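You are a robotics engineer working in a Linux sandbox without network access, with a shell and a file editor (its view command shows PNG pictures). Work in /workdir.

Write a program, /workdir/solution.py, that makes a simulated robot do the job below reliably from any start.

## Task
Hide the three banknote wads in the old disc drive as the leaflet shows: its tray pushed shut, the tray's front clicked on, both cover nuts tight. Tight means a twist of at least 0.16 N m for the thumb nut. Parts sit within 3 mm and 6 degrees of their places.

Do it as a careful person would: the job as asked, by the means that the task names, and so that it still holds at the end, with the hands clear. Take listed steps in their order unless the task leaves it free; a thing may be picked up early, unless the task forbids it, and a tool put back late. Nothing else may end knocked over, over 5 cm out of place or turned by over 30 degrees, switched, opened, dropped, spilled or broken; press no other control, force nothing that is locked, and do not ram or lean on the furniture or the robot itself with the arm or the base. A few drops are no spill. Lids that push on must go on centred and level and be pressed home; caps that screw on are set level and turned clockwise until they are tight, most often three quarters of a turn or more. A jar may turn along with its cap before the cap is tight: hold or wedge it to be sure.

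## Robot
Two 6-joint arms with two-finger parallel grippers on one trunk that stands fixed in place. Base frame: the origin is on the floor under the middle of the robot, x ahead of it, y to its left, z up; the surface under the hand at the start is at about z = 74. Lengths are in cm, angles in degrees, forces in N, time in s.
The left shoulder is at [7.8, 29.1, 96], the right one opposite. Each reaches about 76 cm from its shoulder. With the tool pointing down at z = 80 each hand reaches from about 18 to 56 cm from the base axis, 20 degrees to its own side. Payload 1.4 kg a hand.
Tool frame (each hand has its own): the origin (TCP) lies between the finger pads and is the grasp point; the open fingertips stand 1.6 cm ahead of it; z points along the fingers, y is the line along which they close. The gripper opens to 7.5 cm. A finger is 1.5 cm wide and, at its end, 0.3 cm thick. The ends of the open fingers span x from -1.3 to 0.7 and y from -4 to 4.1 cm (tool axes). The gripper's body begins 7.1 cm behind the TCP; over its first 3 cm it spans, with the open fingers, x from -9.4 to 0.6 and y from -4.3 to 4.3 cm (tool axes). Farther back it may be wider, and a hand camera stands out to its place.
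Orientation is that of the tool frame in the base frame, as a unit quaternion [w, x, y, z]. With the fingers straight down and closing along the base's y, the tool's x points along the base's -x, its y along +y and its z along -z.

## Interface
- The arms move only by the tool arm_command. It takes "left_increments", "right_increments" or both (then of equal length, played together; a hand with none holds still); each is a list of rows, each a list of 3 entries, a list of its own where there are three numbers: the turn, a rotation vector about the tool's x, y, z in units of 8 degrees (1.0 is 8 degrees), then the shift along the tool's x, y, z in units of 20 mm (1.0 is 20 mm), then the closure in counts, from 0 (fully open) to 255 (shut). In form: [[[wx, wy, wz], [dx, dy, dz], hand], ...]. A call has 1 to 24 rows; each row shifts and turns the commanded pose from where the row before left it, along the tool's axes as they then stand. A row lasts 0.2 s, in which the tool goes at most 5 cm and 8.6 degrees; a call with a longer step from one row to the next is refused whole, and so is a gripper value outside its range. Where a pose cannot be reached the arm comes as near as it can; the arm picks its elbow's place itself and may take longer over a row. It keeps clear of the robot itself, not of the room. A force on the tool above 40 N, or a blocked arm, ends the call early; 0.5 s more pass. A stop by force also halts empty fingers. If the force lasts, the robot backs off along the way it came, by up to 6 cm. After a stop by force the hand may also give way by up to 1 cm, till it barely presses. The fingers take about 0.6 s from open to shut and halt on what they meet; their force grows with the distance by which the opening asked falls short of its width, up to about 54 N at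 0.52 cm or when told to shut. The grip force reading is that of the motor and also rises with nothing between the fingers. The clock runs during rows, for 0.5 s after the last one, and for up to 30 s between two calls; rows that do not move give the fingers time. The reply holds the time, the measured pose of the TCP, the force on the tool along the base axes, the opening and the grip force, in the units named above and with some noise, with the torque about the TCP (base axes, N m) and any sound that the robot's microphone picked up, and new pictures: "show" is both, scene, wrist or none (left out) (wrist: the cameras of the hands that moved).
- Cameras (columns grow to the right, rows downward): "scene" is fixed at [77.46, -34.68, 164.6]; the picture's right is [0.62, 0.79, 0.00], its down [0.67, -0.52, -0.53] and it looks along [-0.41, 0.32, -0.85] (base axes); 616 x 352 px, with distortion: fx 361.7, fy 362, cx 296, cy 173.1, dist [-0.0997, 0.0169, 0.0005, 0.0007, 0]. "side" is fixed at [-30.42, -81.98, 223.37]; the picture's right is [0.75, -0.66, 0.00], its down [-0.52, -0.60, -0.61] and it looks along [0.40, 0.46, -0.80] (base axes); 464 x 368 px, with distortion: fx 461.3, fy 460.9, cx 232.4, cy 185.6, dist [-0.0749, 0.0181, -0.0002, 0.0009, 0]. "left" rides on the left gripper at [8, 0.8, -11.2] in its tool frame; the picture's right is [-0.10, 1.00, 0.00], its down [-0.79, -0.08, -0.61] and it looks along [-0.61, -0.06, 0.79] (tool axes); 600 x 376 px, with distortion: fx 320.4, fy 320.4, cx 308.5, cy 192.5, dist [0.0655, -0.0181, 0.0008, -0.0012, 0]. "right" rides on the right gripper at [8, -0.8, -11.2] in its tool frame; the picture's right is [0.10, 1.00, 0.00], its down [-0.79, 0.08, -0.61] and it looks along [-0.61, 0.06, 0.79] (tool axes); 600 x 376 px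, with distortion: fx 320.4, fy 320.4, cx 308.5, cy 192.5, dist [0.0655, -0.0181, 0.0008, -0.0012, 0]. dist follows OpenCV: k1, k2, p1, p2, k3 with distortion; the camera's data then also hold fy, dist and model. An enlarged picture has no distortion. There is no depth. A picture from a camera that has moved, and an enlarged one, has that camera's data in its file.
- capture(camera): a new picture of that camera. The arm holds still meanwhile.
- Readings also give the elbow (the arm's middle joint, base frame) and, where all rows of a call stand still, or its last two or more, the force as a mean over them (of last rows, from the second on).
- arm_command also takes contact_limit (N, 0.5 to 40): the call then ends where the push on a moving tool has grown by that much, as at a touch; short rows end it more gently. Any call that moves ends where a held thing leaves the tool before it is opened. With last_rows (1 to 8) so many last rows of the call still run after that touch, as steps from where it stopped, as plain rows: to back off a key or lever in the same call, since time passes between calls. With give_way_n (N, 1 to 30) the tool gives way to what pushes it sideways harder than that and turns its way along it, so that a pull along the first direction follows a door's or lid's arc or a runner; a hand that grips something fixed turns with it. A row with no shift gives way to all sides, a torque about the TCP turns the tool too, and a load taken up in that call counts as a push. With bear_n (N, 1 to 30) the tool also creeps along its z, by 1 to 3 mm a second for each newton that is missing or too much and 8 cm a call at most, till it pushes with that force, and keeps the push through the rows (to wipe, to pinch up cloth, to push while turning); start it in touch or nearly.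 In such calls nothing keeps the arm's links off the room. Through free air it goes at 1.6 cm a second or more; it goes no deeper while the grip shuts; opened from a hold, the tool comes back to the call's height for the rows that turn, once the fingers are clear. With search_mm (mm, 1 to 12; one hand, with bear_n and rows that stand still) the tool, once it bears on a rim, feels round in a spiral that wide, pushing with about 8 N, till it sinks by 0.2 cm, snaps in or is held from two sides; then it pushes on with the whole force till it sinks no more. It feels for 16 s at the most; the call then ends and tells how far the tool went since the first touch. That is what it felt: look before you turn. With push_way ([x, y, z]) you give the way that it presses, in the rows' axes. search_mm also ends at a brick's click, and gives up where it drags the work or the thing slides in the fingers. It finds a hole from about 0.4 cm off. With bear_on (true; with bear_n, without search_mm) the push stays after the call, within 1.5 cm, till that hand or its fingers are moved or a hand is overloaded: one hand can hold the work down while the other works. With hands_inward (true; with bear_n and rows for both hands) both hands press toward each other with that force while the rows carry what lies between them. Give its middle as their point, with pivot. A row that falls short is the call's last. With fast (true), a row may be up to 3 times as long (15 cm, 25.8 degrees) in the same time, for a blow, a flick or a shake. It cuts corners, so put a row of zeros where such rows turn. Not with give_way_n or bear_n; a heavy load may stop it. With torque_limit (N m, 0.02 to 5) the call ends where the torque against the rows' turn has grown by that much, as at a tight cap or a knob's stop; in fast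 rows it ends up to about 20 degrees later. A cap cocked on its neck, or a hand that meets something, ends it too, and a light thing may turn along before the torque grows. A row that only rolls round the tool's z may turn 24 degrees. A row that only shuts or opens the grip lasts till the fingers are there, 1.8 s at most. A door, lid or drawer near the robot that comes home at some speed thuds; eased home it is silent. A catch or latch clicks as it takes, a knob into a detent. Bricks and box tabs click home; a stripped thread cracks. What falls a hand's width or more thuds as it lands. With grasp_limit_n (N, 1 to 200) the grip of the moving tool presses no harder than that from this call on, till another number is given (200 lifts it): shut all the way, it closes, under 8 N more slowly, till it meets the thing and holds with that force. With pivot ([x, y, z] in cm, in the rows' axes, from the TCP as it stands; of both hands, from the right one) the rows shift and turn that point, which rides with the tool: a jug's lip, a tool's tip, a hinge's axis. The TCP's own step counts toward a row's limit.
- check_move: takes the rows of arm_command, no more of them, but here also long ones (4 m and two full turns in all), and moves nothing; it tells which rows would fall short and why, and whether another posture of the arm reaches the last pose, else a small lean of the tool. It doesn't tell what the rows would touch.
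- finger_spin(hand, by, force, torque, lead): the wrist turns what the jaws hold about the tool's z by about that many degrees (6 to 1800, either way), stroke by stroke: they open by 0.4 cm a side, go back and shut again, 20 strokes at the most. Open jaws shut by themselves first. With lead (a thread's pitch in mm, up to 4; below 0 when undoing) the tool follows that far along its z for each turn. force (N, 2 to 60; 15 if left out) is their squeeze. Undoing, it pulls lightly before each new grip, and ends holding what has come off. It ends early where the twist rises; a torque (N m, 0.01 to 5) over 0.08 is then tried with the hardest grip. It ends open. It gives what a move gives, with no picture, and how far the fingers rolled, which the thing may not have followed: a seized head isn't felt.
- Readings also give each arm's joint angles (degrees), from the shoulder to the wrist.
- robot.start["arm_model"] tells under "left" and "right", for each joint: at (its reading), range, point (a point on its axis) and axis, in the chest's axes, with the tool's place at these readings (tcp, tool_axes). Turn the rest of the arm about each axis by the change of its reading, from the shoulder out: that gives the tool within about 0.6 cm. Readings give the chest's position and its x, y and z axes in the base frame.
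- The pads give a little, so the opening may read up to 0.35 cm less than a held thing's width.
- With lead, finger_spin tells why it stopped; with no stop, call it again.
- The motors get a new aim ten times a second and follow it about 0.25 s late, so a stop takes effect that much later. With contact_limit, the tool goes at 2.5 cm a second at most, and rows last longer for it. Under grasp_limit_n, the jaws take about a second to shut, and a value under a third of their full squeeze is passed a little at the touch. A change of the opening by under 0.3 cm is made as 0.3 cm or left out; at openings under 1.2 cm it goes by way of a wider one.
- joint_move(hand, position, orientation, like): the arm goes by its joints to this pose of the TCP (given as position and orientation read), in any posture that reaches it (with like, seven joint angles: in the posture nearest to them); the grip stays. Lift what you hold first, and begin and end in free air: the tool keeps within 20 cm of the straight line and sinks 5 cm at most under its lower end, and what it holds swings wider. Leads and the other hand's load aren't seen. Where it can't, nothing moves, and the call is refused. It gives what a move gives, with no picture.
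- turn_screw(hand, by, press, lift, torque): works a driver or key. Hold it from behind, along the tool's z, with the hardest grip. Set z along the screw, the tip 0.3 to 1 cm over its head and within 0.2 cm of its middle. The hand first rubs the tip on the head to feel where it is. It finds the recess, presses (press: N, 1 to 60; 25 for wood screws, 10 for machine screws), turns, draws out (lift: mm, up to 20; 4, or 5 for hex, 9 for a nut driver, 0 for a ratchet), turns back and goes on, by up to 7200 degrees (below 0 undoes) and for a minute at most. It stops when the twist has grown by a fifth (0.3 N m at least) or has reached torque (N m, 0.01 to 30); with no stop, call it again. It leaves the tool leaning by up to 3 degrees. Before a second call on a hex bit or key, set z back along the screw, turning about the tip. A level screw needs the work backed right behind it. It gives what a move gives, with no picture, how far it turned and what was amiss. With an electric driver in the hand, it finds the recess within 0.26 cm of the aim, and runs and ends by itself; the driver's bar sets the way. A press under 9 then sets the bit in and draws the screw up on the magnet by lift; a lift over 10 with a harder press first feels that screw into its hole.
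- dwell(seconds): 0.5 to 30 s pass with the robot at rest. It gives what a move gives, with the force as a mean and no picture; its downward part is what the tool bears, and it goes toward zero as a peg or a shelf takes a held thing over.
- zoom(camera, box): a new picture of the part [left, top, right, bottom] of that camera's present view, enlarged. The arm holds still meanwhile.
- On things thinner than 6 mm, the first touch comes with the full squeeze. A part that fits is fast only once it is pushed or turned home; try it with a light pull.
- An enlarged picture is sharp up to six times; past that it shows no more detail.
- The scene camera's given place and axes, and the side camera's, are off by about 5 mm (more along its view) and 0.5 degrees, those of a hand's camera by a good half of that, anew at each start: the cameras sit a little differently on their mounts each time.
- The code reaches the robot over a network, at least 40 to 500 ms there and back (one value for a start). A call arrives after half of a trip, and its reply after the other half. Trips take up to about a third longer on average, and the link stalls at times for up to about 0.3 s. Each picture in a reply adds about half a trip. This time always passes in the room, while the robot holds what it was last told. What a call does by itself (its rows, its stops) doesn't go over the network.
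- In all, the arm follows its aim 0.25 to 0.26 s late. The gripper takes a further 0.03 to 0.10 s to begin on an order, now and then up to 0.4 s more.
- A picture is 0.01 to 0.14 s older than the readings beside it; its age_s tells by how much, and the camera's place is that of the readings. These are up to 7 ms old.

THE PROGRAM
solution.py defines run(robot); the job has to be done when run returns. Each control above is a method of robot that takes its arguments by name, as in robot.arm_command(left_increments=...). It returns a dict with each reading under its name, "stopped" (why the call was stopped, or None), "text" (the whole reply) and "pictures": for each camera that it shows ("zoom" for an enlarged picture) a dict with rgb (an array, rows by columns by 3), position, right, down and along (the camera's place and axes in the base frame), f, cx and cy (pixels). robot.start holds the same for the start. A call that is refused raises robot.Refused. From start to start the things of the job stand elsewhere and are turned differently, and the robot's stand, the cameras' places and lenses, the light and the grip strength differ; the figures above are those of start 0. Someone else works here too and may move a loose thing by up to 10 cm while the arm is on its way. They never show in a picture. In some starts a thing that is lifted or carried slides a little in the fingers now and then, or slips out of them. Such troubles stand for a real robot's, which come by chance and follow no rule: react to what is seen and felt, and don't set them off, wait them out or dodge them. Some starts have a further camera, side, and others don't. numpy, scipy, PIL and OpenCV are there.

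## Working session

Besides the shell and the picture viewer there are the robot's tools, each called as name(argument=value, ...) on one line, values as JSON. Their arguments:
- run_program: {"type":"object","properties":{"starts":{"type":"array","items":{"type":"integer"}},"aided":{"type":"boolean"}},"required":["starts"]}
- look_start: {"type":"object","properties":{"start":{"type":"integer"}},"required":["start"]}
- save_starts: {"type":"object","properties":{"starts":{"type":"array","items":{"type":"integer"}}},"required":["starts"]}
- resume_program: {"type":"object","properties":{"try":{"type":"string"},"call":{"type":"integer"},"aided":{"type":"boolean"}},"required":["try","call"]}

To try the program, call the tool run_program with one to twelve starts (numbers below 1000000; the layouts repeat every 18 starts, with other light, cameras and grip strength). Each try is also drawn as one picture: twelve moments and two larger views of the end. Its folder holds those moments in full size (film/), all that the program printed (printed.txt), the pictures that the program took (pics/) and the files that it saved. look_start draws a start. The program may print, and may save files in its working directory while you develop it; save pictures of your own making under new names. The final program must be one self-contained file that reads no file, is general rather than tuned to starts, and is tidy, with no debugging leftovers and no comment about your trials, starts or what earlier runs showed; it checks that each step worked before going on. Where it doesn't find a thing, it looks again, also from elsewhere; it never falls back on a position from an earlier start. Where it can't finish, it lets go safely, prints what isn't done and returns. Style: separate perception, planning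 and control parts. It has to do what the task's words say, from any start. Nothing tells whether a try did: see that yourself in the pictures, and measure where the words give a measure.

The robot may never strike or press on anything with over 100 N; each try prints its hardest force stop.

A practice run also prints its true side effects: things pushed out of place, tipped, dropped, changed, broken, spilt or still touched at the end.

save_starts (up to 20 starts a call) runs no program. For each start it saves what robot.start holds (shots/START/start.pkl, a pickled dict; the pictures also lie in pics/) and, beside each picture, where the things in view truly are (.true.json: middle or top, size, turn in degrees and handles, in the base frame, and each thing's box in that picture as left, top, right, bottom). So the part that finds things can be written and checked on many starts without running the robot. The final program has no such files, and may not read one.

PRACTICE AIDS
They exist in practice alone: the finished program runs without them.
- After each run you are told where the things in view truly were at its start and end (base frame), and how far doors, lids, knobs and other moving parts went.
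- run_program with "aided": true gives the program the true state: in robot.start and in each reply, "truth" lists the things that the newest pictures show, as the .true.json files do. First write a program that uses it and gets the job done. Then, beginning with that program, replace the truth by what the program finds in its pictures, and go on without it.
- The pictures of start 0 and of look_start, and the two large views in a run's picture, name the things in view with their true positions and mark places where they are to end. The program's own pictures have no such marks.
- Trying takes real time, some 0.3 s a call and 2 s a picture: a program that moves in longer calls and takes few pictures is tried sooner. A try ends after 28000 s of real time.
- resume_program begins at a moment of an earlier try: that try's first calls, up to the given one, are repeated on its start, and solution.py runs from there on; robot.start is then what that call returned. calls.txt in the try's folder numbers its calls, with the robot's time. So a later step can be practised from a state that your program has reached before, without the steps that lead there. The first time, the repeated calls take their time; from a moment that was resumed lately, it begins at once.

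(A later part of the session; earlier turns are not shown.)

```bash
cd /workdir && wc -l src/*.py
```

```text
  118 src/a_base.py
   98 src/b_shape.py
  155 src/c_models.py
  335 src/d_track.py
   64 src/e_filter.py
  303 src/f_find.py
  194 src/g_plan.py
  161 src/h_arm.py
  405 src/i_job.py
 1833 total
```

```bash
cd /workdir && cat src/a_base.py src/b_shape.py src/c_models.py
```

```text
"""Hides three banknote wads in an old disc drive and closes it up, step by step as the leaflet shows.

Parts of this file: geometry, models, perception, planning, control, the job.
Lengths are in cm and angles in degrees. The world frame has its origin on the parts board under the middle of
the drive; y runs from the tray to the studs and z points up.
"""
import itertools

import cv2
import numpy as np
from scipy.spatial.transform import Rotation


# ======================================================================================================================
# Geometry
# ======================================================================================================================

UP = np.array([0.0, 0.0, 1.0])
DOWN = np.diag([-1.0, 1.0, -1.0])
SIDES = (-1, 1)
CORNERS = list(itertools.product(SIDES, SIDES))


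def turn(x=0.0, y=0.0, z=0.0):
    return cv2.Rodrigues(np.radians([x, y, z]).astype(float))[0]


def turn_vector(R):
    return np.degrees(Rotation.from_matrix(R).as_rotvec())


def pose(p=(0, 0, 0), R=None):
    T = np.eye(4)
    T[:3, 3] = p
    if R is not None:
        T[:3, :3] = R
    return T


def flat_pose(x, y, z, yaw=0.0):
    return pose((x, y, z), turn(z=yaw))


def inverse(T):
    return pose(-T[:3, :3].T @ T[:3, 3], T[:3, :3].T)


def apply(T, points):
    return np.asarray(points, float) @ T[:3, :3].T + T[:3, 3]


def moved(T, twist):
    """T after a small shift and turn along its own axes."""
    return T @ pose(twist[:3], turn(*twist[3:]))


def twist_between(A, B):
    D = inverse(A) @ B
    return np.r_[D[:3, 3], turn_vector(D[:3, :3])]


def shifted(T, by):
    return pose(by) @ T


def raised(T, by):
    return shifted(T, UP * by)


def offset_between(A, B):
    """Shift and turn from A to B along the world's axes."""
    return np.r_[B[:3, 3] - A[:3, 3], turn_vector(B[:3, :3] @ A[:3, :3].T)]


def line(A, B, stride=1.5):
    """Poses on the straight way from A to B, without A."""
    twist = twist_between(A, B)
    count = int(max(np.linalg.norm(twist[:3]), np.linalg.norm(twist[3:]) / 3) / stride) + 1
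    return [moved(A, twist * (k + 1) / count) for k in range(count)]


def unit(v):
    return v / np.maximum(np.linalg.norm(v, axis=-1, keepdims=True), 1e-9)


def wrap(angle, period=360.0):
    return (angle + period / 2) % period - period / 2


def yaw_of(T):
    """Heading of a thing, taken from its y axis."""
    return np.degrees(np.arctan2(-T[0, 1], T[1, 1]))


def tilt_of(T):
    return np.degrees(np.arccos(np.clip(T[2, 2], -1, 1)))


def spread(shift, angle):
    """Covariance of a twist with these standard deviations."""
    return np.diag(np.r_[np.broadcast_to(shift, 3), np.broadcast_to(angle, 3)] ** 2.0)


def adjoint(T):
    """Maps a twist along the axes of T to the same motion along the axes of T's parent."""
    A = np.zeros((6, 6))
    A[:3, :3] = A[3:, 3:] = T[:3, :3]
    A[:3, 3:] = np.radians(np.cross(T[:3, 3], T[:3, :3].T).T)
    return A


def grid(*axes):
    return np.stack(np.meshgrid(*axes, indexing="ij"), -1).reshape(-1, len(axes))


def steps(reach, step):
    count = int(np.ceil(reach / step))
    return np.arange(-count, count + 1) * step

# ======================================================================================================================
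# Models
# ======================================================================================================================

BLACK, STEEL, BRIGHT = (36, 37, 38), (135, 138, 142), (200, 203, 206)
BLUE, WOOD, TABLE = (66, 94, 130), (180, 138, 88), (142, 144, 148)
BEIGE, WHITE, BRASS = (172, 168, 160), (215, 212, 200), (150, 112, 36)
GREEN, NOTE_GREEN, NOTE_YELLOW = (42, 112, 70), (165, 195, 125), (225, 222, 160)


class Shape:
    """Coloured boxes and upright cylinders, less upright bores."""

    def __init__(self, boxes=(), cylinders=(), bores=()):
        self.low = np.array([[min(r) for r in b[:3]] for b in boxes], float).reshape(-1, 3)
        self.high = np.array([[max(r) for r in b[:3]] for b in boxes], float).reshape(-1, 3)
        self.cylinders = np.array([(x, y, r, *z) for x, y, r, z, _ in cylinders], float).reshape(-1, 5)
        self.bores = np.array([(x, y, r, *z) for x, y, r, z in bores], float).reshape(-1, 5)
        self.colours = np.array([part[-1] for part in (*boxes, *cylinders)], float)
        self._sample_edges()
        self.corners = grid(*np.c_[self.points.min(0), self.points.max(0)])

    def _sample_edges(self):
        rows, axes = [], np.eye(3)
        for low, high in zip(self.low, self.high):
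            size, middle = high - low, (high + low) / 2
            for along in range(3):
                if size[along] < 0.25:
                    continue
                a, b = (along + 1) % 3, (along + 2) % 3
                count = int(np.clip(np.sqrt(size[along]) * 5 - 1.4, 1, 60) + size[along] / 2)
                for sa, sb, t in itertools.product((-1, 1), (-1, 1), (np.arange(count) + 1) / (count + 1) - 0.5):
                    point = middle + size * (axes[along] * t + (axes[a] * sa + axes[b] * sb) / 2)
                    rows.append((point, axes[along] * size[along] / count, axes[a] * sa, axes[b] * sb))
        for rings, side in ((self.cylinders, 1), (self.bores, -1)):
            for x, y, r, z0, z1 in rings:
                count = int(np.sqrt(r) * 8) * 4
                for angle in np.arange(count) * 2 * np.pi / count:
                    out = np.array([np.cos(angle), np.sin(angle), 0])
                    for z, cap in ((z0, -UP), (z1, UP)):
                        rows.append(((x, y, z) + out * r, np.cross(UP, out) * 2 * np.pi * r / count, out * side, cap))
        self.points, self.strides, self.face_a, self.face_b = (np.array(column, float) for column in zip(*rows))

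    def outline(self, eye):
        """Points on the outline of each part as seen from eye, the stride along it and the way out of the part."""
        sight = eye - self.points
        facing_a, facing_b = (sight * self.face_a).sum(1) > 0, (sight * self.face_b).sum(1) > 0
        keep = facing_a != facing_b
        points, strides, outs = [self.points[keep]], [self.strides[keep]], [(self.face_a + self.face_b)[keep]]
        for x, y, r, z0, z1 in self.cylinders:
            toward = eye[:2] - (x, y)
            if z1 - z0 > 0.35 and np.hypot(*toward) > 1.5 * r:
                count = int((z1 - z0) / 0.25)
                for side in (-1, 1):
                    angle = np.arctan2(toward[1], toward[0]) + side * np.arccos(r / np.hypot(*toward))
                    out = np.array([np.cos(angle), np.sin(angle), 0])
                    points.append((x, y, 0) + out * r + np.outer(np.linspace(z0, z1, count + 2)[1:-1], UP))
                    strides.append(np.tile(UP * 0.25, (count, 1)))
                    outs.append(np.tile(out, (count, 1)))
        return np.vstack(points), np.vstack(strides), np.vstack(outs)

    @staticmethod
    def _through_rings(rings, eye, rays):
        offset = (eye[:2] - rings[:, :2]).astype(np.float32)
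        a = (rays[:, :2] ** 2).sum(1)[:, None] + 1e-12
        b = rays[:, :2] @ offset.T
        square = b * b - a * ((offset ** 2).sum(1) - rings[:, 2] ** 2)
        root = np.sqrt(np.maximum(square, 0))
        z0, z1 = (rings[:, 3] - eye[2]) / rays[:, 2:], (rings[:, 4] - eye[2]) / rays[:, 2:]
        enter = np.maximum((-b - root) / a, np.minimum(z0, z1))
        return np.where(square > 0, enter, np.inf), np.minimum((-b + root) / a, np.maximum(z0, z1))

    def cast(self, eye, rays):
        """Distance to the first surface along each ray, and its colour."""
        rays = np.where(abs(rays) < 1e-7, 1e-7, rays).astype(np.float32)
        enter, leave = -np.inf, np.inf
        for axis in range(3):
            a = np.float32(self.low[:, axis] - eye[axis]) / rays[:, axis, None]
            b = np.float32(self.high[:, axis] - eye[axis]) / rays[:, axis, None]
            enter, leave = np.maximum(enter, np.minimum(a, b)), np.minimum(leave, np.maximum(a, b))
        rings = self._through_rings(self.cylinders, eye, rays)
        enter, leave = np.hstack([enter, rings[0]]), np.hstack([leave, rings[1]])
        for start, end in zip(*(t.T[:, :, None] for t in self._through_rings(self.bores, eye, rays))):
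            enter = np.where((enter > start - 1e-3) & (enter < end), end + 1e-3, enter)
        depth = np.where((enter < leave) & (enter > 0), enter, np.inf)
        return depth.min(1), self.colours[depth.argmin(1)]

    def distance(self, points):
        """Signed distance from each point to the shape, measured along the axes."""
        def to_rings(rings):
            aside = np.linalg.norm(points[:, None, :2] - rings[:, :2], axis=2) - rings[:, 2]
            return np.maximum(aside, np.maximum(rings[:, 3] - points[:, 2:], points[:, 2:] - rings[:, 4]))

        to_boxes = np.maximum(self.low - points[:, None], points[:, None] - self.high).max(2)
        nearest = np.hstack([to_boxes, to_rings(self.cylinders)]).min(1)
        return np.maximum(nearest, -to_rings(self.bores + (0, 0, 0, 0, 9)).min(1, initial=np.inf))


def brackets(y, half, arm, thickness, z, colour):
    """Four corner brackets round a pocket with these half sizes."""
    boxes = []
    for a, b in CORNERS:
        inner, outer = np.array(half) * (a, b), np.add(half, thickness) * (a, b)
        boxes.append(((inner[0], outer[0]), (y + inner[1] - b * arm, y + outer[1]), z, colour))
        boxes.append(((inner[0] - a * arm, inner[0]), (y + inner[1], y + outer[1]), z, colour))
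    return boxes


def wall(x, y):
    return [(x, y, (0, 4.12), STEEL), (x, y, (4.12, 4.14), BRIGHT)]


def wad(height, colour):
    """A stack of notes: shaded sides under a brighter top note."""
    x, y = (-3.24, 3.24), (-2.54, 2.54)
    return Shape([(x, y, (0, height - 0.02), np.multiply(colour, (0.62, 0.72, 0.62))), (x, y, (height - 0.02, height), colour)])


TABLE_TOP, BOARD_THICKNESS = 74.0, 0.8
BOARD_X, BOARD_Y = (-18.48, 11.48), (-43.0, 37.0)
POCKETS, STUDS, STUD_TOP = (-4.4, 2.6), [(-5.2, 8.7), (5.2, 8.7)], 5.1
TRAY_TRAVEL, TRAY_MIDDLE, TRAY_FACE = 12.5, -3.12, -10.0

BOARD = Shape([(BOARD_X, BOARD_Y, (-BOARD_THICKNESS, -0.02), WOOD),
               (np.add(BOARD_X, (0.56, -0.56)), np.add(BOARD_Y, (0.56, -0.56)), (-0.1, 0), BLUE),
               *(((a * 7.35, a * 8.15), (b * 7.6, b * 10.05), (0, 0.8), WOOD) for a, b in CORNERS),
               *(((a * 5.4, a * 8.15), (b * 10.05, b * 10.85), (0, 0.8), WOOD) for a, b in CORNERS)])
DRIVE = Shape([((-7.3, 7.3), (-10, 10), (0, 0.26), STEEL), *wall((-7.3, 7.3), (9.73, 10)),
               *(box for a in SIDES for box in wall((a * 7.03, a * 7.3), (-10, 10))),
               *(((a * 6.23, a * 7.03), (-9.9, 4.2), (2.47, 2.72), BLACK) for a in SIDES),
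               *(box for y in POCKETS for box in brackets(y, (3.36, 2.66), 1.2, 0.25, (0.26, 0.81), BLACK))],
              [*((a * 4.8, y, 0.49, (0.26, 1.5), BLACK) for a in SIDES for y in (-7.8, 6.6)),
               (-4.8, 6.6, 0.2, (1.5, 2.0), BLACK), (4.8, -7.8, 0.2, (1.5, 2.0), BLACK),
               *((x, y, 0.68, (0.26, 4.2), BLACK) for x, y in STUDS),
               *((x, y, 0.29, (4.2, STUD_TOP), BRIGHT) for x, y in STUDS)])
TRAY = Shape([((-6.39, 6.39), (TRAY_FACE, 3.77), (2.82, 3.64), BLACK),
              ((-4, 4), (-10.9, TRAY_FACE), (2.84, 3.04), BLACK)],
             [(a * 3.0, -10.55, 0.21, (3.04, 3.85), BLACK) for a in SIDES], [(0, TRAY_MIDDLE, 6.13, (3.0, 3.64))])
TRAY_BED = Shape(brackets(TRAY_MIDDLE, (3.33, 2.62), 0.97, 0.25, (3.05, 3.35), BLACK),
                 [(0, TRAY_MIDDLE, 5.6, (3.02, 3.05), BEIGE)])
THICK_WAD, SLIM_WAD = wad(1.07, NOTE_GREEN), wad(0.58, NOTE_YELLOW)
CARD = Shape([((-5.6, 5.6), (-8, 8), (0, 0.17), GREEN),
              *(((a * 0.8, a * 2.8), (-a * 3.81, -a * 5.81), (0.17, 0.33), BLACK) for a in SIDES),
              *(((a * 3.53, a * 4.19), (a * 3.04, a * 5.59), (0.17, 0.56), WHITE) for a in SIDES)],
             [(0, 0, 1.4, (0.17, 1.1), GREEN), (0, 0, 1.4, (1.1, 1.12), BRIGHT)],
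             [(a * 4.8, -a * 7.2, 0.3, (0, 0.17)) for a in SIDES])
COVER = Shape([((-7.56, 7.56), (-10.12, 10.12), (1.2, 1.4), BEIGE), ((-0.91, 0.91), (-4.04, 4.29), (1.4, 2.58), BLACK),
               *(((a * 7.35, a * 7.56), (-10.12, 10.12), (0, 1.2), BEIGE) for a in SIDES),
               ((-7.56, 7.56), (9.91, 10.12), (0, 1.2), BEIGE)],
              bores=[(x, 8.59, 0.41, (1.2, 1.4)) for x, _ in STUDS])
FRONT = Shape([((0.45, 0.6), (-7.15, 7.15), (-0.76, 0.76), BLACK), ((-0.6, 0.45), (-4.12, 4.12), (-0.4, 0.76), BLACK),
               *(((-0.6, 0.45), (a * 4.12, a * 7.15), (-0.76, 0.76), BLACK) for a in SIDES),
               ((0.6, 0.61), (-6, 6), (-0.11, 0.11), BRIGHT)],
              bores=[(-0.1, a * 3.0, 0.31, (-0.76, 0.76)) for a in SIDES])
NUT = Shape(cylinders=[(0, 0, 1.15, (0, 1.38), (90, 72, 30)), (0, 0, 1.15, (1.38, 1.4), BRASS),
                       (0, 0, 0.33, (1.4, 1.403), BLACK)])
UPRIGHT, UPSIDE_DOWN = pose((0, 0, 0.76)), pose((0, 0, 0.76), turn(y=180))
FACE_UP, FACE_DOWN = pose((0, 0, 0.6), turn(y=-90)), pose((0, 0, 0.6), turn(y=90))
GROUND = Shape([((-300, 300), (-300, 300), (-1.0, -0.9), BLUE)])

# A finger in tool axes, with y counted outward from its pad: its outline seen from the hand's camera, and
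# cross sections given as z, front x, back x and thickness.
FINGER_OUTLINE = np.array([(0.7, 2.42, -5.4), (0.68, 0.74, -1.35), (0.64, 0.27, 1.4), (0.64, 0, 1.4),
                           (-0.46, 0, 1.4), (-1.72, 0, 0.01), (-2.55, 0.06, -0.9), (-4.12, 0.17, -2.7)])
FINGER_SECTIONS = np.array([(1.53, 0.64, -0.46, 0.27), (-1.35, 0.68, -2.95, 0.74), (-5.4, 0.7, -7.2, 2.42),
                            (-7.1, 0.7, -9.4, 3.0)])
HAND_POINTS = np.vstack([grid((-9.4, -4.4, 0.6), (-4.3, 0, 4.3), (-7.1, -10.1)),
                         grid((6.0,), (-3, 0, 3), (-12.5,)), grid((10.0,), (-3, 0, 3), (-9.5, -12.5))])
PAD_MIDDLE, CAMERA_PLACE = np.array([0.0, 0.0, 1.1]), np.array([8.0, 0.0, -11.2])
WIDEST = 7.49


def finger_points(opening, side, heights):
    """Corners of one finger's cross sections at these places along the tool."""
    front, back, thickness = (np.interp(-heights, -FINGER_SECTIONS[:, 0], column) for column in FINGER_SECTIONS.T[1:])
    return np.vstack([np.c_[back + (front - back) * share, side * (opening / 2 + thickness * out), heights]
                      for share in (0, 0.5, 1) for out in (0, 1)])


def gripper_points(opening):
    heights = np.r_[FINGER_SECTIONS[0, 0] - np.arange(10) * 0.5, -4.2, -5.4]
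    return np.vstack([*(finger_points(opening, side, heights) for side in SIDES), HAND_POINTS])


class Kinematics:
    """One arm: a turning base, three parallel joints and two wrist joints whose axes cross."""

    def __init__(self, model, chest):
        self.used = [k for k, (low, high) in enumerate(model["range"]) if high > low]
        self.limits = np.array(model["range"])[self.used]
        self.zero = np.array(model["at"])[self.used]
        self.axes = unit(np.array(model["axis"])[self.used]) @ chest[:3, :3].T
        self.points = apply(chest, np.array(model["point"])[self.used])
        self.tool = chest @ pose(model["tcp"], Rotation.from_matrix(np.transpose(model["tool_axes"])).as_matrix())
        straight = np.r_[self.zero[:4], self.limits[4].mean(), self.zero[5]]
        (self.tool, self.axes, self.points), self.zero = self.chain(straight), straight
        self.wrist = self.points[5] + self.axes[5] * ((self.points[4] - self.points[5]) @ self.axes[5])
        self.out = np.cross(self.axes[1], UP)
        links = np.diff(np.vstack([self.points[:4], self.wrist]), axis=0)
        self.links = links @ self.out - 1j * links[:, 2]
        self.straight_elbow = self.zero[2] - np.degrees(np.angle(self.links[2] / self.links[1]))

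    def chain(self, joints):
        """The tool's pose, the joints' axes and a point on each, for one posture or an array of them."""
        angles = np.radians(joints - self.zero)
        turns = Rotation.from_rotvec((self.axes * angles[..., None]).reshape(-1, 3)).as_matrix()
        links = np.zeros((*angles.shape, 4, 4))
        links[..., :3, :3], links[..., 3, 3] = turns.reshape(*angles.shape, 3, 3), 1
        links[..., :3, 3] = self.points - np.einsum("...ij,...j->...i", links[..., :3, :3], self.points)
        for k in range(1, 6):
            links[..., k, :, :] = links[..., k - 1, :, :] @ links[..., k, :, :]
        axes, points = (np.einsum("...ij,...j->...i", links[..., :3, :3], v) for v in (self.axes, self.points))
        return links[..., 5, :, :] @ self.tool, axes, points + links[..., :3, 3]

    def forward(self, joints):
        return self.chain(joints)[0]

    def jacobian(self, joints):
        """The tool's twist, along its own axes, for one degree of each joint."""
        tool, axes, points = self.chain(joints)
        return np.vstack([tool[:3, :3].T @ np.radians(np.cross(axes, tool[:3, 3] - points)).T, tool[:3, :3].T @ axes.T])

    def solve(self, tool):
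        """Joint angles for one tool pose or an array of them; a pose out of reach gets a straight elbow."""
        motion = tool.reshape(-1, 4, 4) @ inverse(self.tool)
        wrist = motion[:, :3, :3] @ self.wrist + motion[:, :3, 3] - self.points[0]
        base = np.arctan2(wrist @ np.cross(self.axes[0], self.out), wrist @ self.out)
        frame = self.axes[[4, 1, 5]]
        rest = Rotation.from_rotvec(-base[:, None] * self.axes[0]).as_matrix() @ motion[:, :3, :3]
        pitch, swing, roll = Rotation.from_matrix(frame @ rest @ frame.T).as_euler("YXZ").T
        offset, upper, fore, hand = self.links
        span = np.hypot(wrist[:, 0], wrist[:, 1]) - 1j * wrist[:, 2] - offset - hand * np.exp(1j * pitch)
        cosine = (abs(span) ** 2 - abs(upper) ** 2 - abs(fore) ** 2) / (2 * abs(upper * fore))
        elbow = np.arccos(np.clip(cosine, -1, 1)) - np.angle(fore / upper)
        shoulder = np.angle(span / (upper + fore * np.exp(1j * elbow)))
        joints = self.zero + np.degrees(np.c_[base, shoulder, elbow, pitch - shoulder - elbow, swing, roll])
        middle = self.limits.mean(1)
        return (middle + wrap(joints - middle)).reshape(*tool.shape[:-2], 6)

    def room(self, joints):
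        """How far, in degrees, the postures are from each joint's limit or from a straight elbow."""
        low = np.where(np.arange(6) == 2, self.straight_elbow + 14, self.limits[:, 0])
        return np.minimum(joints - low, self.limits[:, 1] - joints)

    def weight_torques(self, joints):
        """Rough torques (N m) of the links' weights about the joints."""
        tool, axes, points = self.chain(joints)
        masses = ((1, 1.2, points[..., 1:3, :].mean(-2)), (2, 1.0, points[..., 2:4, :].mean(-2)),
                  (3, 0.4, points[..., 3, :]), (5, 1.0, tool[..., :3, :] @ (-4.4, 0, -13, 1)))
        return sum(0.0981 * mass * (np.cross(centre[..., None, :] - points, -UP) * axes).sum(-1) * (np.arange(6) <= link)
                   for link, mass, centre in masses)
```

```bash
cd /workdir && cat src/d_track.py src/e_filter.py
```

```text
# ======================================================================================================================
# Perception
# ======================================================================================================================

class Body:
    """A shape with a pose, in the world or (when held) in the hand. With a spread, a fit may move it."""

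    def __init__(self, shape, place=None, spread=None, held=False):
        self.shape, self.spread, self.held = shape, spread, held
        self.pose = np.eye(4) if place is None else place
        self.match, self.seen, self.doubt = 0.0, 0.0, spread

    @property
    def evidence(self):
        return (self.match - 0.45) * self.seen

    def corners(self):
        return apply(self.pose, self.shape.corners)

    def edges(self, view, scene):
        """The outline points that the view should show, with the colour step expected across each."""
        to_camera = view.to_camera(self)
        points, strides, outs = self.shape.outline(inverse(to_camera)[:3, 3])
        local = apply(to_camera, points)
        shown = (local[:, 2] > 3) & view.shows(view.pixels(local))
        local, points, strides, outs = local[shown], points[shown], strides[shown], outs[shown]
        rays = unit(local)
        across = unit(np.cross(rays, strides @ to_camera[:3, :3].T))
        across *= np.sign((across * (outs @ to_camera[:3, :3].T)).sum(1, keepdims=True))
        probes = [rays + across * offset / view.focal[0] for offset in (-0.064, -1.3, 1.3)]
        depth, colour = view.cast(scene, unit(np.vstack(probes)))
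        on_edge, inside, outside = colour.reshape(3, -1, 3)
        contrast = (outside - inside) / (outside + inside + 30)
        keep = abs(depth[:len(rays)] - np.linalg.norm(local, axis=1)) < 0.12
        keep &= (np.linalg.norm(contrast, axis=1) > 0.13) & (abs(on_edge - inside).sum(1) < 1)
        grey = contrast.mean(1, keepdims=True)
        coloured = np.linalg.norm(contrast - grey, axis=1, keepdims=True) > 0.7 * abs(grey)
        contrast = unit(np.stack([contrast - 0.85 * grey * coloured, contrast], 1))
        return Edges(self, points[keep], strides[keep], outs[keep], contrast[keep])


class Fingers(Body):
    """The two dark fingers, as the camera of their own hand sees them."""

    def __init__(self, opening, spread):
        super().__init__(None, None, spread, held=True)
        self.opening = opening

    def edges(self, view, scene):
        points, strides, outs = [], [], []
        for side in SIDES:
            outline = (FINGER_OUTLINE + (0, self.opening / 2, 0)) * (1, side, 1)
            for start, end in zip(outline, outline[1:]):
                count = max(1, int(np.linalg.norm(end - start) / 0.2))
                for share in (np.arange(count) + 0.5) / count:
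                    points.append(start + (end - start) * share)
                    strides.append((end - start) / count * 2)
                    outs.append(side * unit(np.cross(points[-1] - view.mount[:3, 3], end - start)))
        return Edges(self, np.array(points), np.array(strides), np.array(outs), unit(np.ones((len(points), 2, 3))))


class View:
    """One picture, freed of distortion, and the pose of what carries the camera."""

    def __init__(self, picture, carrier, mount=None):
        self.focal = np.array([picture["f"], picture.get("fy", picture["f"])])
        self.centre = np.array([picture["cx"], picture["cy"]])
        self.rgb = picture["rgb"].astype(np.float32)
        self.usable = np.ones(self.rgb.shape[:2], np.uint8)
        if picture.get("dist") is not None:
            lens = np.array([[self.focal[0], 0, self.centre[0]], [0, self.focal[1], self.centre[1]], [0, 0, 1]])
            source = cv2.initUndistortRectifyMap(lens, np.array(picture["dist"]), None, lens,
                                                 self.usable.shape[::-1], cv2.CV_32FC1)
            self.rgb = cv2.remap(self.rgb, *source, cv2.INTER_CUBIC, borderMode=cv2.BORDER_REPLICATE)
            self.usable = cv2.erode(cv2.remap(self.usable, *source, cv2.INTER_NEAREST), np.ones((5, 5)))
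        self.smooth = cv2.GaussianBlur(np.maximum(self.rgb, 0), (0, 0), 0.7)
        self.carrier, self.mount = carrier, np.eye(4) if mount is None else mount
        self.doubt, self.maps, self.smaller = None, None, {}

    @property
    def camera(self):
        return self.carrier @ self.mount

    def reduced(self, factor):
        """The same view with fewer pixels."""
        if factor <= 1:
            return self
        if factor not in self.smaller:
            height, width = np.array(self.usable.shape) // factor
            rgb, usable = (cv2.resize(image[:height * factor, :width * factor], (width, height),
                                      interpolation=cv2.INTER_AREA) for image in (self.rgb, self.usable))
            (f, fy), (cx, cy) = self.focal / factor, (self.centre + 0.5) / factor - 0.5
            self.smaller[factor] = View({"rgb": rgb, "f": f, "fy": fy, "cx": cx, "cy": cy}, self.carrier, self.mount)
            self.smaller[factor].usable = usable
        self.smaller[factor].carrier = self.carrier
        return self.smaller[factor]

    def pixels(self, local):
        return np.clip(local[..., :2] / np.maximum(local[..., 2:], 1e-3), -3, 3) * self.focal + self.centre

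    def to_camera(self, body):
        return inverse(self.mount if body.held else self.camera) @ body.pose

    def sample(self, pixels):
        return cv2.remap(self.smooth, pixels.astype(np.float32), None, cv2.INTER_LINEAR)

    def shows(self, pixels):
        column, row = np.round(pixels[..., 0]).astype(int), np.round(pixels[..., 1]).astype(int)
        height, width = self.usable.shape
        inside = (column > 1) & (column < width - 2) & (row > 1) & (row < height - 2)
        return inside & (self.usable[row * inside, column * inside] > 0)

    def share_shown(self, body):
        return self.shows(self.pixels(apply(self.to_camera(body), body.shape.points))).mean()

    def hide(self, local, margin):
        """Marks the hull of these points (camera axes) as not usable."""
        hull = cv2.convexHull(np.round(self.pixels(local)).astype(np.int32))
        cv2.fillConvexPoly(self.usable, hull, 0)
        cv2.polylines(self.usable, [hull], True, 0, max(1, int(2 * margin * self.focal[0] / 320)))

    def hide_gripper(self, opening):
        back = inverse(self.mount)
        for side, k in itertools.product(SIDES, range(len(FINGER_SECTIONS) - 1)):
            self.hide(apply(back, finger_points(opening, side, FINGER_SECTIONS[k:k + 2, 0])), 2.5)
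        self.hide(apply(back, grid((-9.4, 0.6), (-9, 9), (-5.8, -12))), 2.5)

    def cast(self, bodies, rays):
        depth, colour = np.full(len(rays), np.inf), np.tile(np.array(TABLE, float), (len(rays), 1))
        for body in bodies:
            back = inverse(self.to_camera(body))
            distance, found = body.shape.cast(back[:3, 3], rays @ back[:3, :3].T)
            nearer = distance < depth
            depth[nearer], colour[nearer] = distance[nearer], found[nearer]
        return depth, colour

    def colours(self, body, points, scene):
        """The colours at these points of a body, and which of the points can be seen."""
        local = apply(self.to_camera(body), points)
        pixels = self.pixels(local)
        free = self.cast(scene, unit(local))[0] > np.linalg.norm(local, axis=1) - 0.15
        return self.sample(pixels[None])[0], self.shows(pixels) & free

    def scan(self, edges, shifts):
        """How well the edges fit, at a coarse scale, after each of these shifts (camera axes)."""
        self.maps = self.maps or EdgeMaps(self)
        total, weights = np.zeros(len(shifts), np.float32), 5.0
        for e in edges:
            _, normals, weight = e.in_picture(self)
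            for k, point in enumerate(apply(self.to_camera(e.body), e.points)):
                total += self.maps.strength(self.pixels(point + shifts), normals[k], e.contrast[k, 0]) * weight[k]
            weights += weight.sum()
        return total / weights


class EdgeMaps:
    """For each direction and colour step, how strong an edge lies near each place of a view."""

    CELL, UNSEEN = 3, 0.08

    def __init__(self, view):
        self.usable, self.maps = view.usable > 0, {}
        level = cv2.blur(view.smooth, (7, 7)) + 15
        self.slopes = [cv2.Sobel(view.smooth, cv2.CV_32F, *way) / 4 / level for way in ((1, 0), (0, 1))]

    def strength(self, pixels, normal, contrast):
        key = (round(np.arctan2(normal[1], normal[0]) * 8 / np.pi) % 16, *np.round(contrast * 2.2))
        if key not in self.maps:
            gx, gy = (cv2.transform(slope, np.float32([unit(np.array(key[1:]))])) for slope in self.slopes)
            c, s = np.float32([np.cos(key[0] * np.pi / 8), np.sin(key[0] * np.pi / 8)])
            strength = np.maximum(gx * c + gy * s - 1.5 * abs(gy * c - gx * s) - 0.03, 0)
            strength = np.where(self.usable, strength / (strength + 0.12), np.float32(self.UNSEEN))
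            strength = cv2.blur(cv2.dilate(strength, np.ones((self.CELL, self.CELL))), (self.CELL, self.CELL))
            self.maps[key] = np.pad(strength[1::self.CELL, 1::self.CELL], 1, constant_values=self.UNSEEN)
        coarse = self.maps[key]
        cells = np.clip((pixels + 0.5) / self.CELL + 1, 0, np.subtract(coarse.shape[::-1], 1)).astype(int)
        return coarse[cells[:, 1], cells[:, 0]]


class Edges:
    """Outline points of a body, each with the stride to the next, the way out and the colour step that way.

    The step is given twice, as one of hue and as a plain one, since shade may turn the brightness round.
    """

    def __init__(self, body, points, strides, outs, contrast):
        self.body, self.points, self.strides, self.outs, self.contrast = body, points, strides, outs, contrast

    def thinned(self, count):
        keep = slice(None, None, len(self.points) // count + 1)
        return Edges(self.body, self.points[keep], self.strides[keep] * keep.step, self.outs[keep], self.contrast[keep])

    def in_picture(self, view):
        """Pixels, outward normals and weights of the points."""
        to_camera = view.to_camera(self.body)
        pixels = view.pixels(apply(to_camera, self.points))
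        along = (view.pixels(apply(to_camera, self.points + self.strides * 0.1)) - pixels) * 10
        normals = unit(along[:, ::-1] * (1, -1))
        out = view.pixels(apply(to_camera, self.points + self.outs * 0.01)) - pixels
        normals *= np.where((out * normals).sum(1, keepdims=True) < 0, -1, 1)
        return pixels, normals, np.minimum(1.0, np.linalg.norm(along, axis=1) / 6)

    def search(self, view, reach):
        """Finds the edge across each point. Returns the found pixels, the normals and a weight for each."""
        pixels, normals, weights = self.in_picture(view)
        if not len(pixels):
            return pixels, normals, weights
        span = np.arange(-int(2 * reach) - 3, int(2 * reach) + 4)
        line = pixels[:, None] + normals[:, None] * span[:, None]
        sideways = normals[:, None, ::-1] * (1.2, -1.2)
        profile = sum(view.sample(line + sideways * k) for k in (-1, 0, 1)) / 3
        level = cv2.blur(profile, (9, 1), borderType=cv2.BORDER_REPLICATE)[:, 1:-1] + 15
        slope = (profile[:, 2:] - profile[:, :-2]) * view.shows(line)[:, 1:-1, None]
        sharp = (slope @ self.contrast.transpose(0, 2, 1)).max(2)
        strength = (slope / level @ self.contrast.transpose(0, 2, 1)).max(2)[:, 1:-1]
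        left, middle, right = sharp[:, :-2], sharp[:, 1:-1], sharp[:, 2:]
        peak = (middle >= left) & (middle > right) & (strength > 0.05) & (middle > 4)
        score = peak * strength / (strength * peak + 0.25) * np.exp(-0.5 * (span[2:-2] / reach) ** 2)
        best = (np.arange(len(pixels)), score.argmax(1))
        offset = span[2:-2][best[1]] + (right - left)[best] / np.maximum(2 * (2 * middle - left - right)[best], 1e-6)
        found = peak[best] * np.minimum(1.0, strength[best] / 0.2)
        return pixels + normals * (offset * peak[best])[:, None], normals, weights * found


def track(view, bodies, carrier_spread, reaches=(8, 5, 3, 2, 1.5), others=(), expected=None):
    """Fits the camera's carrier and all movable bodies to the edges in a view; others only hide things.

    expected holds the poses that the spreads refer to, carrier first, if the fit is to begin elsewhere.
    """
    scene = [body for body in (*bodies, *others) if body.shape is not None]
    movable = [body for body in bodies if body.spread is not None]
    expected = expected or [view.carrier] + [body.pose for body in movable]
    weights = [np.linalg.inv(s) for s in [carrier_spread] + [body.spread for body in movable]]
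    size = 6 * len(expected)
    for number, reach in enumerate(reaches):
        if number % 2 == 0:
            edges = [body.edges(view, scene) for body in bodies]
        found = [e.search(view, reach) for e in edges]
        for softness in (1.0, 0.6, 0.4):
            H, g = np.zeros((size, size)), np.zeros(size)
            for k, now in enumerate([view.carrier] + [body.pose for body in movable]):
                H[6 * k:6 * k + 6, 6 * k:6 * k + 6] = weights[k]
                g[6 * k:6 * k + 6] = weights[k] @ twist_between(now, expected[k])
            for e, (targets, normals, weight) in zip(edges, found):
                to_camera = view.to_camera(e.body)
                local = apply(to_camera, e.points)
                miss = ((targets - view.pixels(local)) * normals).sum(1)
                pull = normals * view.focal / local[:, 2:]
                pull = np.c_[pull, -(pull * local[:, :2]).sum(1) / local[:, 2]]
                in_camera = np.c_[pull, np.radians(np.cross(local, pull))]
                J = np.zeros((len(miss), size))
                if not e.body.held:
                    J[:, :6] = -in_camera @ adjoint(inverse(view.mount))
                if e.body.spread is not None:
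                    k = 6 * movable.index(e.body) + 6
                    J[:, k:k + 6] = in_camera @ adjoint(to_camera)
                weight = weight / (1 + (miss / (reach * softness)) ** 2) ** 2 / (1.0 + 0.4 * reach) ** 2
                H += J.T @ (J * weight[:, None])
                g += J.T @ (miss * weight)
            step = np.linalg.solve(H, g)
            view.carrier = moved(view.carrier, step[:6])
            for k, body in enumerate(movable, 1):
                body.pose = moved(body.pose, step[6 * k:6 * k + 6])
    doubt = np.linalg.inv(H)
    view.doubt = doubt[:6, :6]
    for k, body in enumerate(movable, 1):
        body.doubt = doubt[6 * k:6 * k + 6, 6 * k:6 * k + 6]
    for e, (targets, normals, weight) in zip(edges, found):
        pixels, _, full = e.in_picture(view)
        close = np.exp(-0.5 * (((targets - pixels) * normals).sum(1) / (0.6 + view.focal[0] / 800)) ** 2)
        e.body.seen = full.sum()
        e.body.match = (weight * close).sum() / (full.sum() + 2)
    return overall_match(bodies)


def overall_match(bodies):
    return sum(body.match * body.seen for body in bodies) / (sum(body.seen for body in bodies) + 5)


def peaks(scores, places, count, apart):
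    """Indices of the best scores whose places lie apart from each other."""
    found, scores = [], np.array(scores, float)
    while len(found) < count and scores.max() > 0:
        found.append(scores.argmax())
        scores[np.linalg.norm(places - places[found[-1]], axis=1) < apart] = 0
    return found


def register(view, bodies, carrier_spread, reach, turns, others=(), heights=(-0.6, 0.6), coarse=1, tries=4):
    """Like track, for a camera whose pose is only roughly known: searches over turns and shifts first."""
    prior, places = view.carrier, [body.pose for body in bodies]
    expected = [prior] + [body.pose for body in bodies if body.spread is not None]
    small = view.reduced(coarse)
    edges = [body.edges(small, [*bodies, *others]) for body in bodies if not body.held]
    points = np.vstack([apply(e.body.pose, e.points) for e in edges])
    if len(points) < 10:
        return 0.0
    middle = np.median(points, axis=0)
    step = 3 * np.linalg.norm(middle - view.camera[:3, 3]) / small.focal[0]
    shifts = grid(steps(reach, step), steps(reach, step), heights)
    guesses = []
    for angle in turns:
        small.carrier = pose(middle, turn(z=angle)) @ pose(-middle) @ prior
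        scores = small.scan(edges, -shifts @ small.camera[:3, :3])
        guesses += [(scores[k], shifted(small.carrier, shifts[k])) for k in peaks(scores, shifts[:, :2], 2, 2.5 * step)]

    def fit(on, guess, reaches):
        on.carrier = guess
        for body, place in zip(bodies, places):
            body.pose = place
        return track(on, bodies, carrier_spread, reaches, others, expected), on.carrier

    fits = [fit(small, guess, (7, 5, 3, 2)) for _, guess in sorted(guesses, key=lambda g: -g[0])[:tries]]
    return fit(view, max(fits, key=lambda f: f[0])[1], (5, 3, 2, 1.5))[0]


def camera_pose(picture):
    axes = np.c_[picture["right"], picture["down"], picture["along"]]
    return pose(picture["position"], Rotation.from_matrix(axes).as_matrix())


def find_mount(picture, mount, opening):
    """The camera's true place on the hand, from where it sees the fingers, and how well they match."""
    view = View(picture, np.eye(4), mount)
    fingers = Fingers(opening, spread(0.5, 0.35))
    shifts = grid(steps(1.1, 0.1), steps(1.1, 0.1), steps(1.4, 0.2))
    scores = view.scan([fingers.edges(view, [])], shifts)
    fits = []
    for k in peaks(scores, shifts, 3, 0.35):
        fingers.pose = pose(mount[:3, :3] @ shifts[k])
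        match = track(view, [fingers], spread(1, 1), (5, 3, 2, 1.5), expected=[view.carrier, np.eye(4)])
        fits.append((inverse(fingers.pose) @ mount, match))
    return max(fits, key=lambda f: f[1])


class PoseFilter:
    """Learns from the pictures where a hand truly is, given what its motors read.

    The state holds the base's place in the world, a twist at the tool, and for each joint an offset, a gain,
    a sag under weight, a play, and a leftover that is forgotten as the arm moves on.
    """

    SPREAD = np.concatenate([(1.2, 1.2, 0.2, 0.1, 0.1, 1.0), (0.08, 0.08, 0.08, 0.25, 0.25, 0.25),
                             (1.5, 2, 2, 2.5, 2.5, 2.5), [0.7] * 6, (0.01, 0.15, 0.25, 0.5, 0.5, 0.5),
                             [0.12] * 6, (0.12, 0.12, 0.15, 0.25, 0.25, 0.25)])
    USUAL = np.array([0.0, 45, 80, 50, 90, 0])
    MEMORY = 40.0
    NOISE = spread(0.015, 0.06)

    def __init__(self, kinematics, base):
        self.kinematics, self.base = kinematics, base
        self.state, self.doubt = np.zeros(len(self.SPREAD)), np.diag(self.SPREAD ** 2)
        self.last = self.USUAL

    def _terms(self, joints, lean):
        kept = np.exp(-np.linalg.norm(joints - self.last, axis=-1, keepdims=True) / self.MEMORY)
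        terms = (1.0, (joints - self.USUAL) / 57, self.kinematics.weight_torques(joints), lean, kept)
        return np.stack(np.broadcast_arrays(*terms), -2)

    def _errors(self, joints, lean):
        return (self._terms(joints, lean) * self.state[12:].reshape(-1, 6)).sum(-2)

    def tool(self, joints, lean=0.0):
        """The tool's true pose in the world. lean tells which way each joint last moved."""
        in_base = self.kinematics.forward(joints + self._errors(joints, lean))
        return moved(self.base, self.state[:6]) @ in_base @ moved(np.eye(4), self.state[6:12])

    def joints(self, tool, lean=0.0):
        """The readings at which the tool truly has this pose."""
        in_base = inverse(moved(self.base, self.state[:6])) @ tool @ inverse(moved(np.eye(4), self.state[6:12]))
        true = self.kinematics.solve(in_base)
        return true - self._errors(true - self._errors(true, lean), lean)

    def expect(self, joints, lean):
        """Moves the filter on to this posture. Returns the tool's pose and its covariance."""
        kept = np.r_[np.ones(len(self.state) - 6), self._terms(joints, lean)[-1]]
        self.state = self.state * kept
        self.doubt = self.doubt * np.outer(kept, kept) + np.diag((1 - kept ** 2) * self.SPREAD ** 2)
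        self.last = joints
        true = joints + self._errors(joints, lean)
        J = self.kinematics.jacobian(true)
        self.H = np.hstack([adjoint(inverse(self.kinematics.forward(true))), np.eye(6),
                            *(J * term for term in self._terms(joints, lean))])
        self.expected = self.tool(joints, lean), self.H @ self.doubt @ self.H.T + self.NOISE
        return self.expected

    def follow_board(self, motion, shift, yaw):
        """Takes in that the world has moved by about this much."""
        self.base = inverse(motion) @ self.base
        self.doubt[:6, :6] += spread((shift, shift, 0), (0, 0, yaw))

    def learn(self, tool, doubt):
        """Takes in the pose and covariance that a picture made of the expected ones."""
        expected, prior = self.expected
        gain = self.doubt @ self.H.T @ np.linalg.inv(prior)
        self.state = self.state + gain @ twist_between(expected, tool)
        self.doubt = self.doubt - gain @ (prior - doubt) @ gain.T
```

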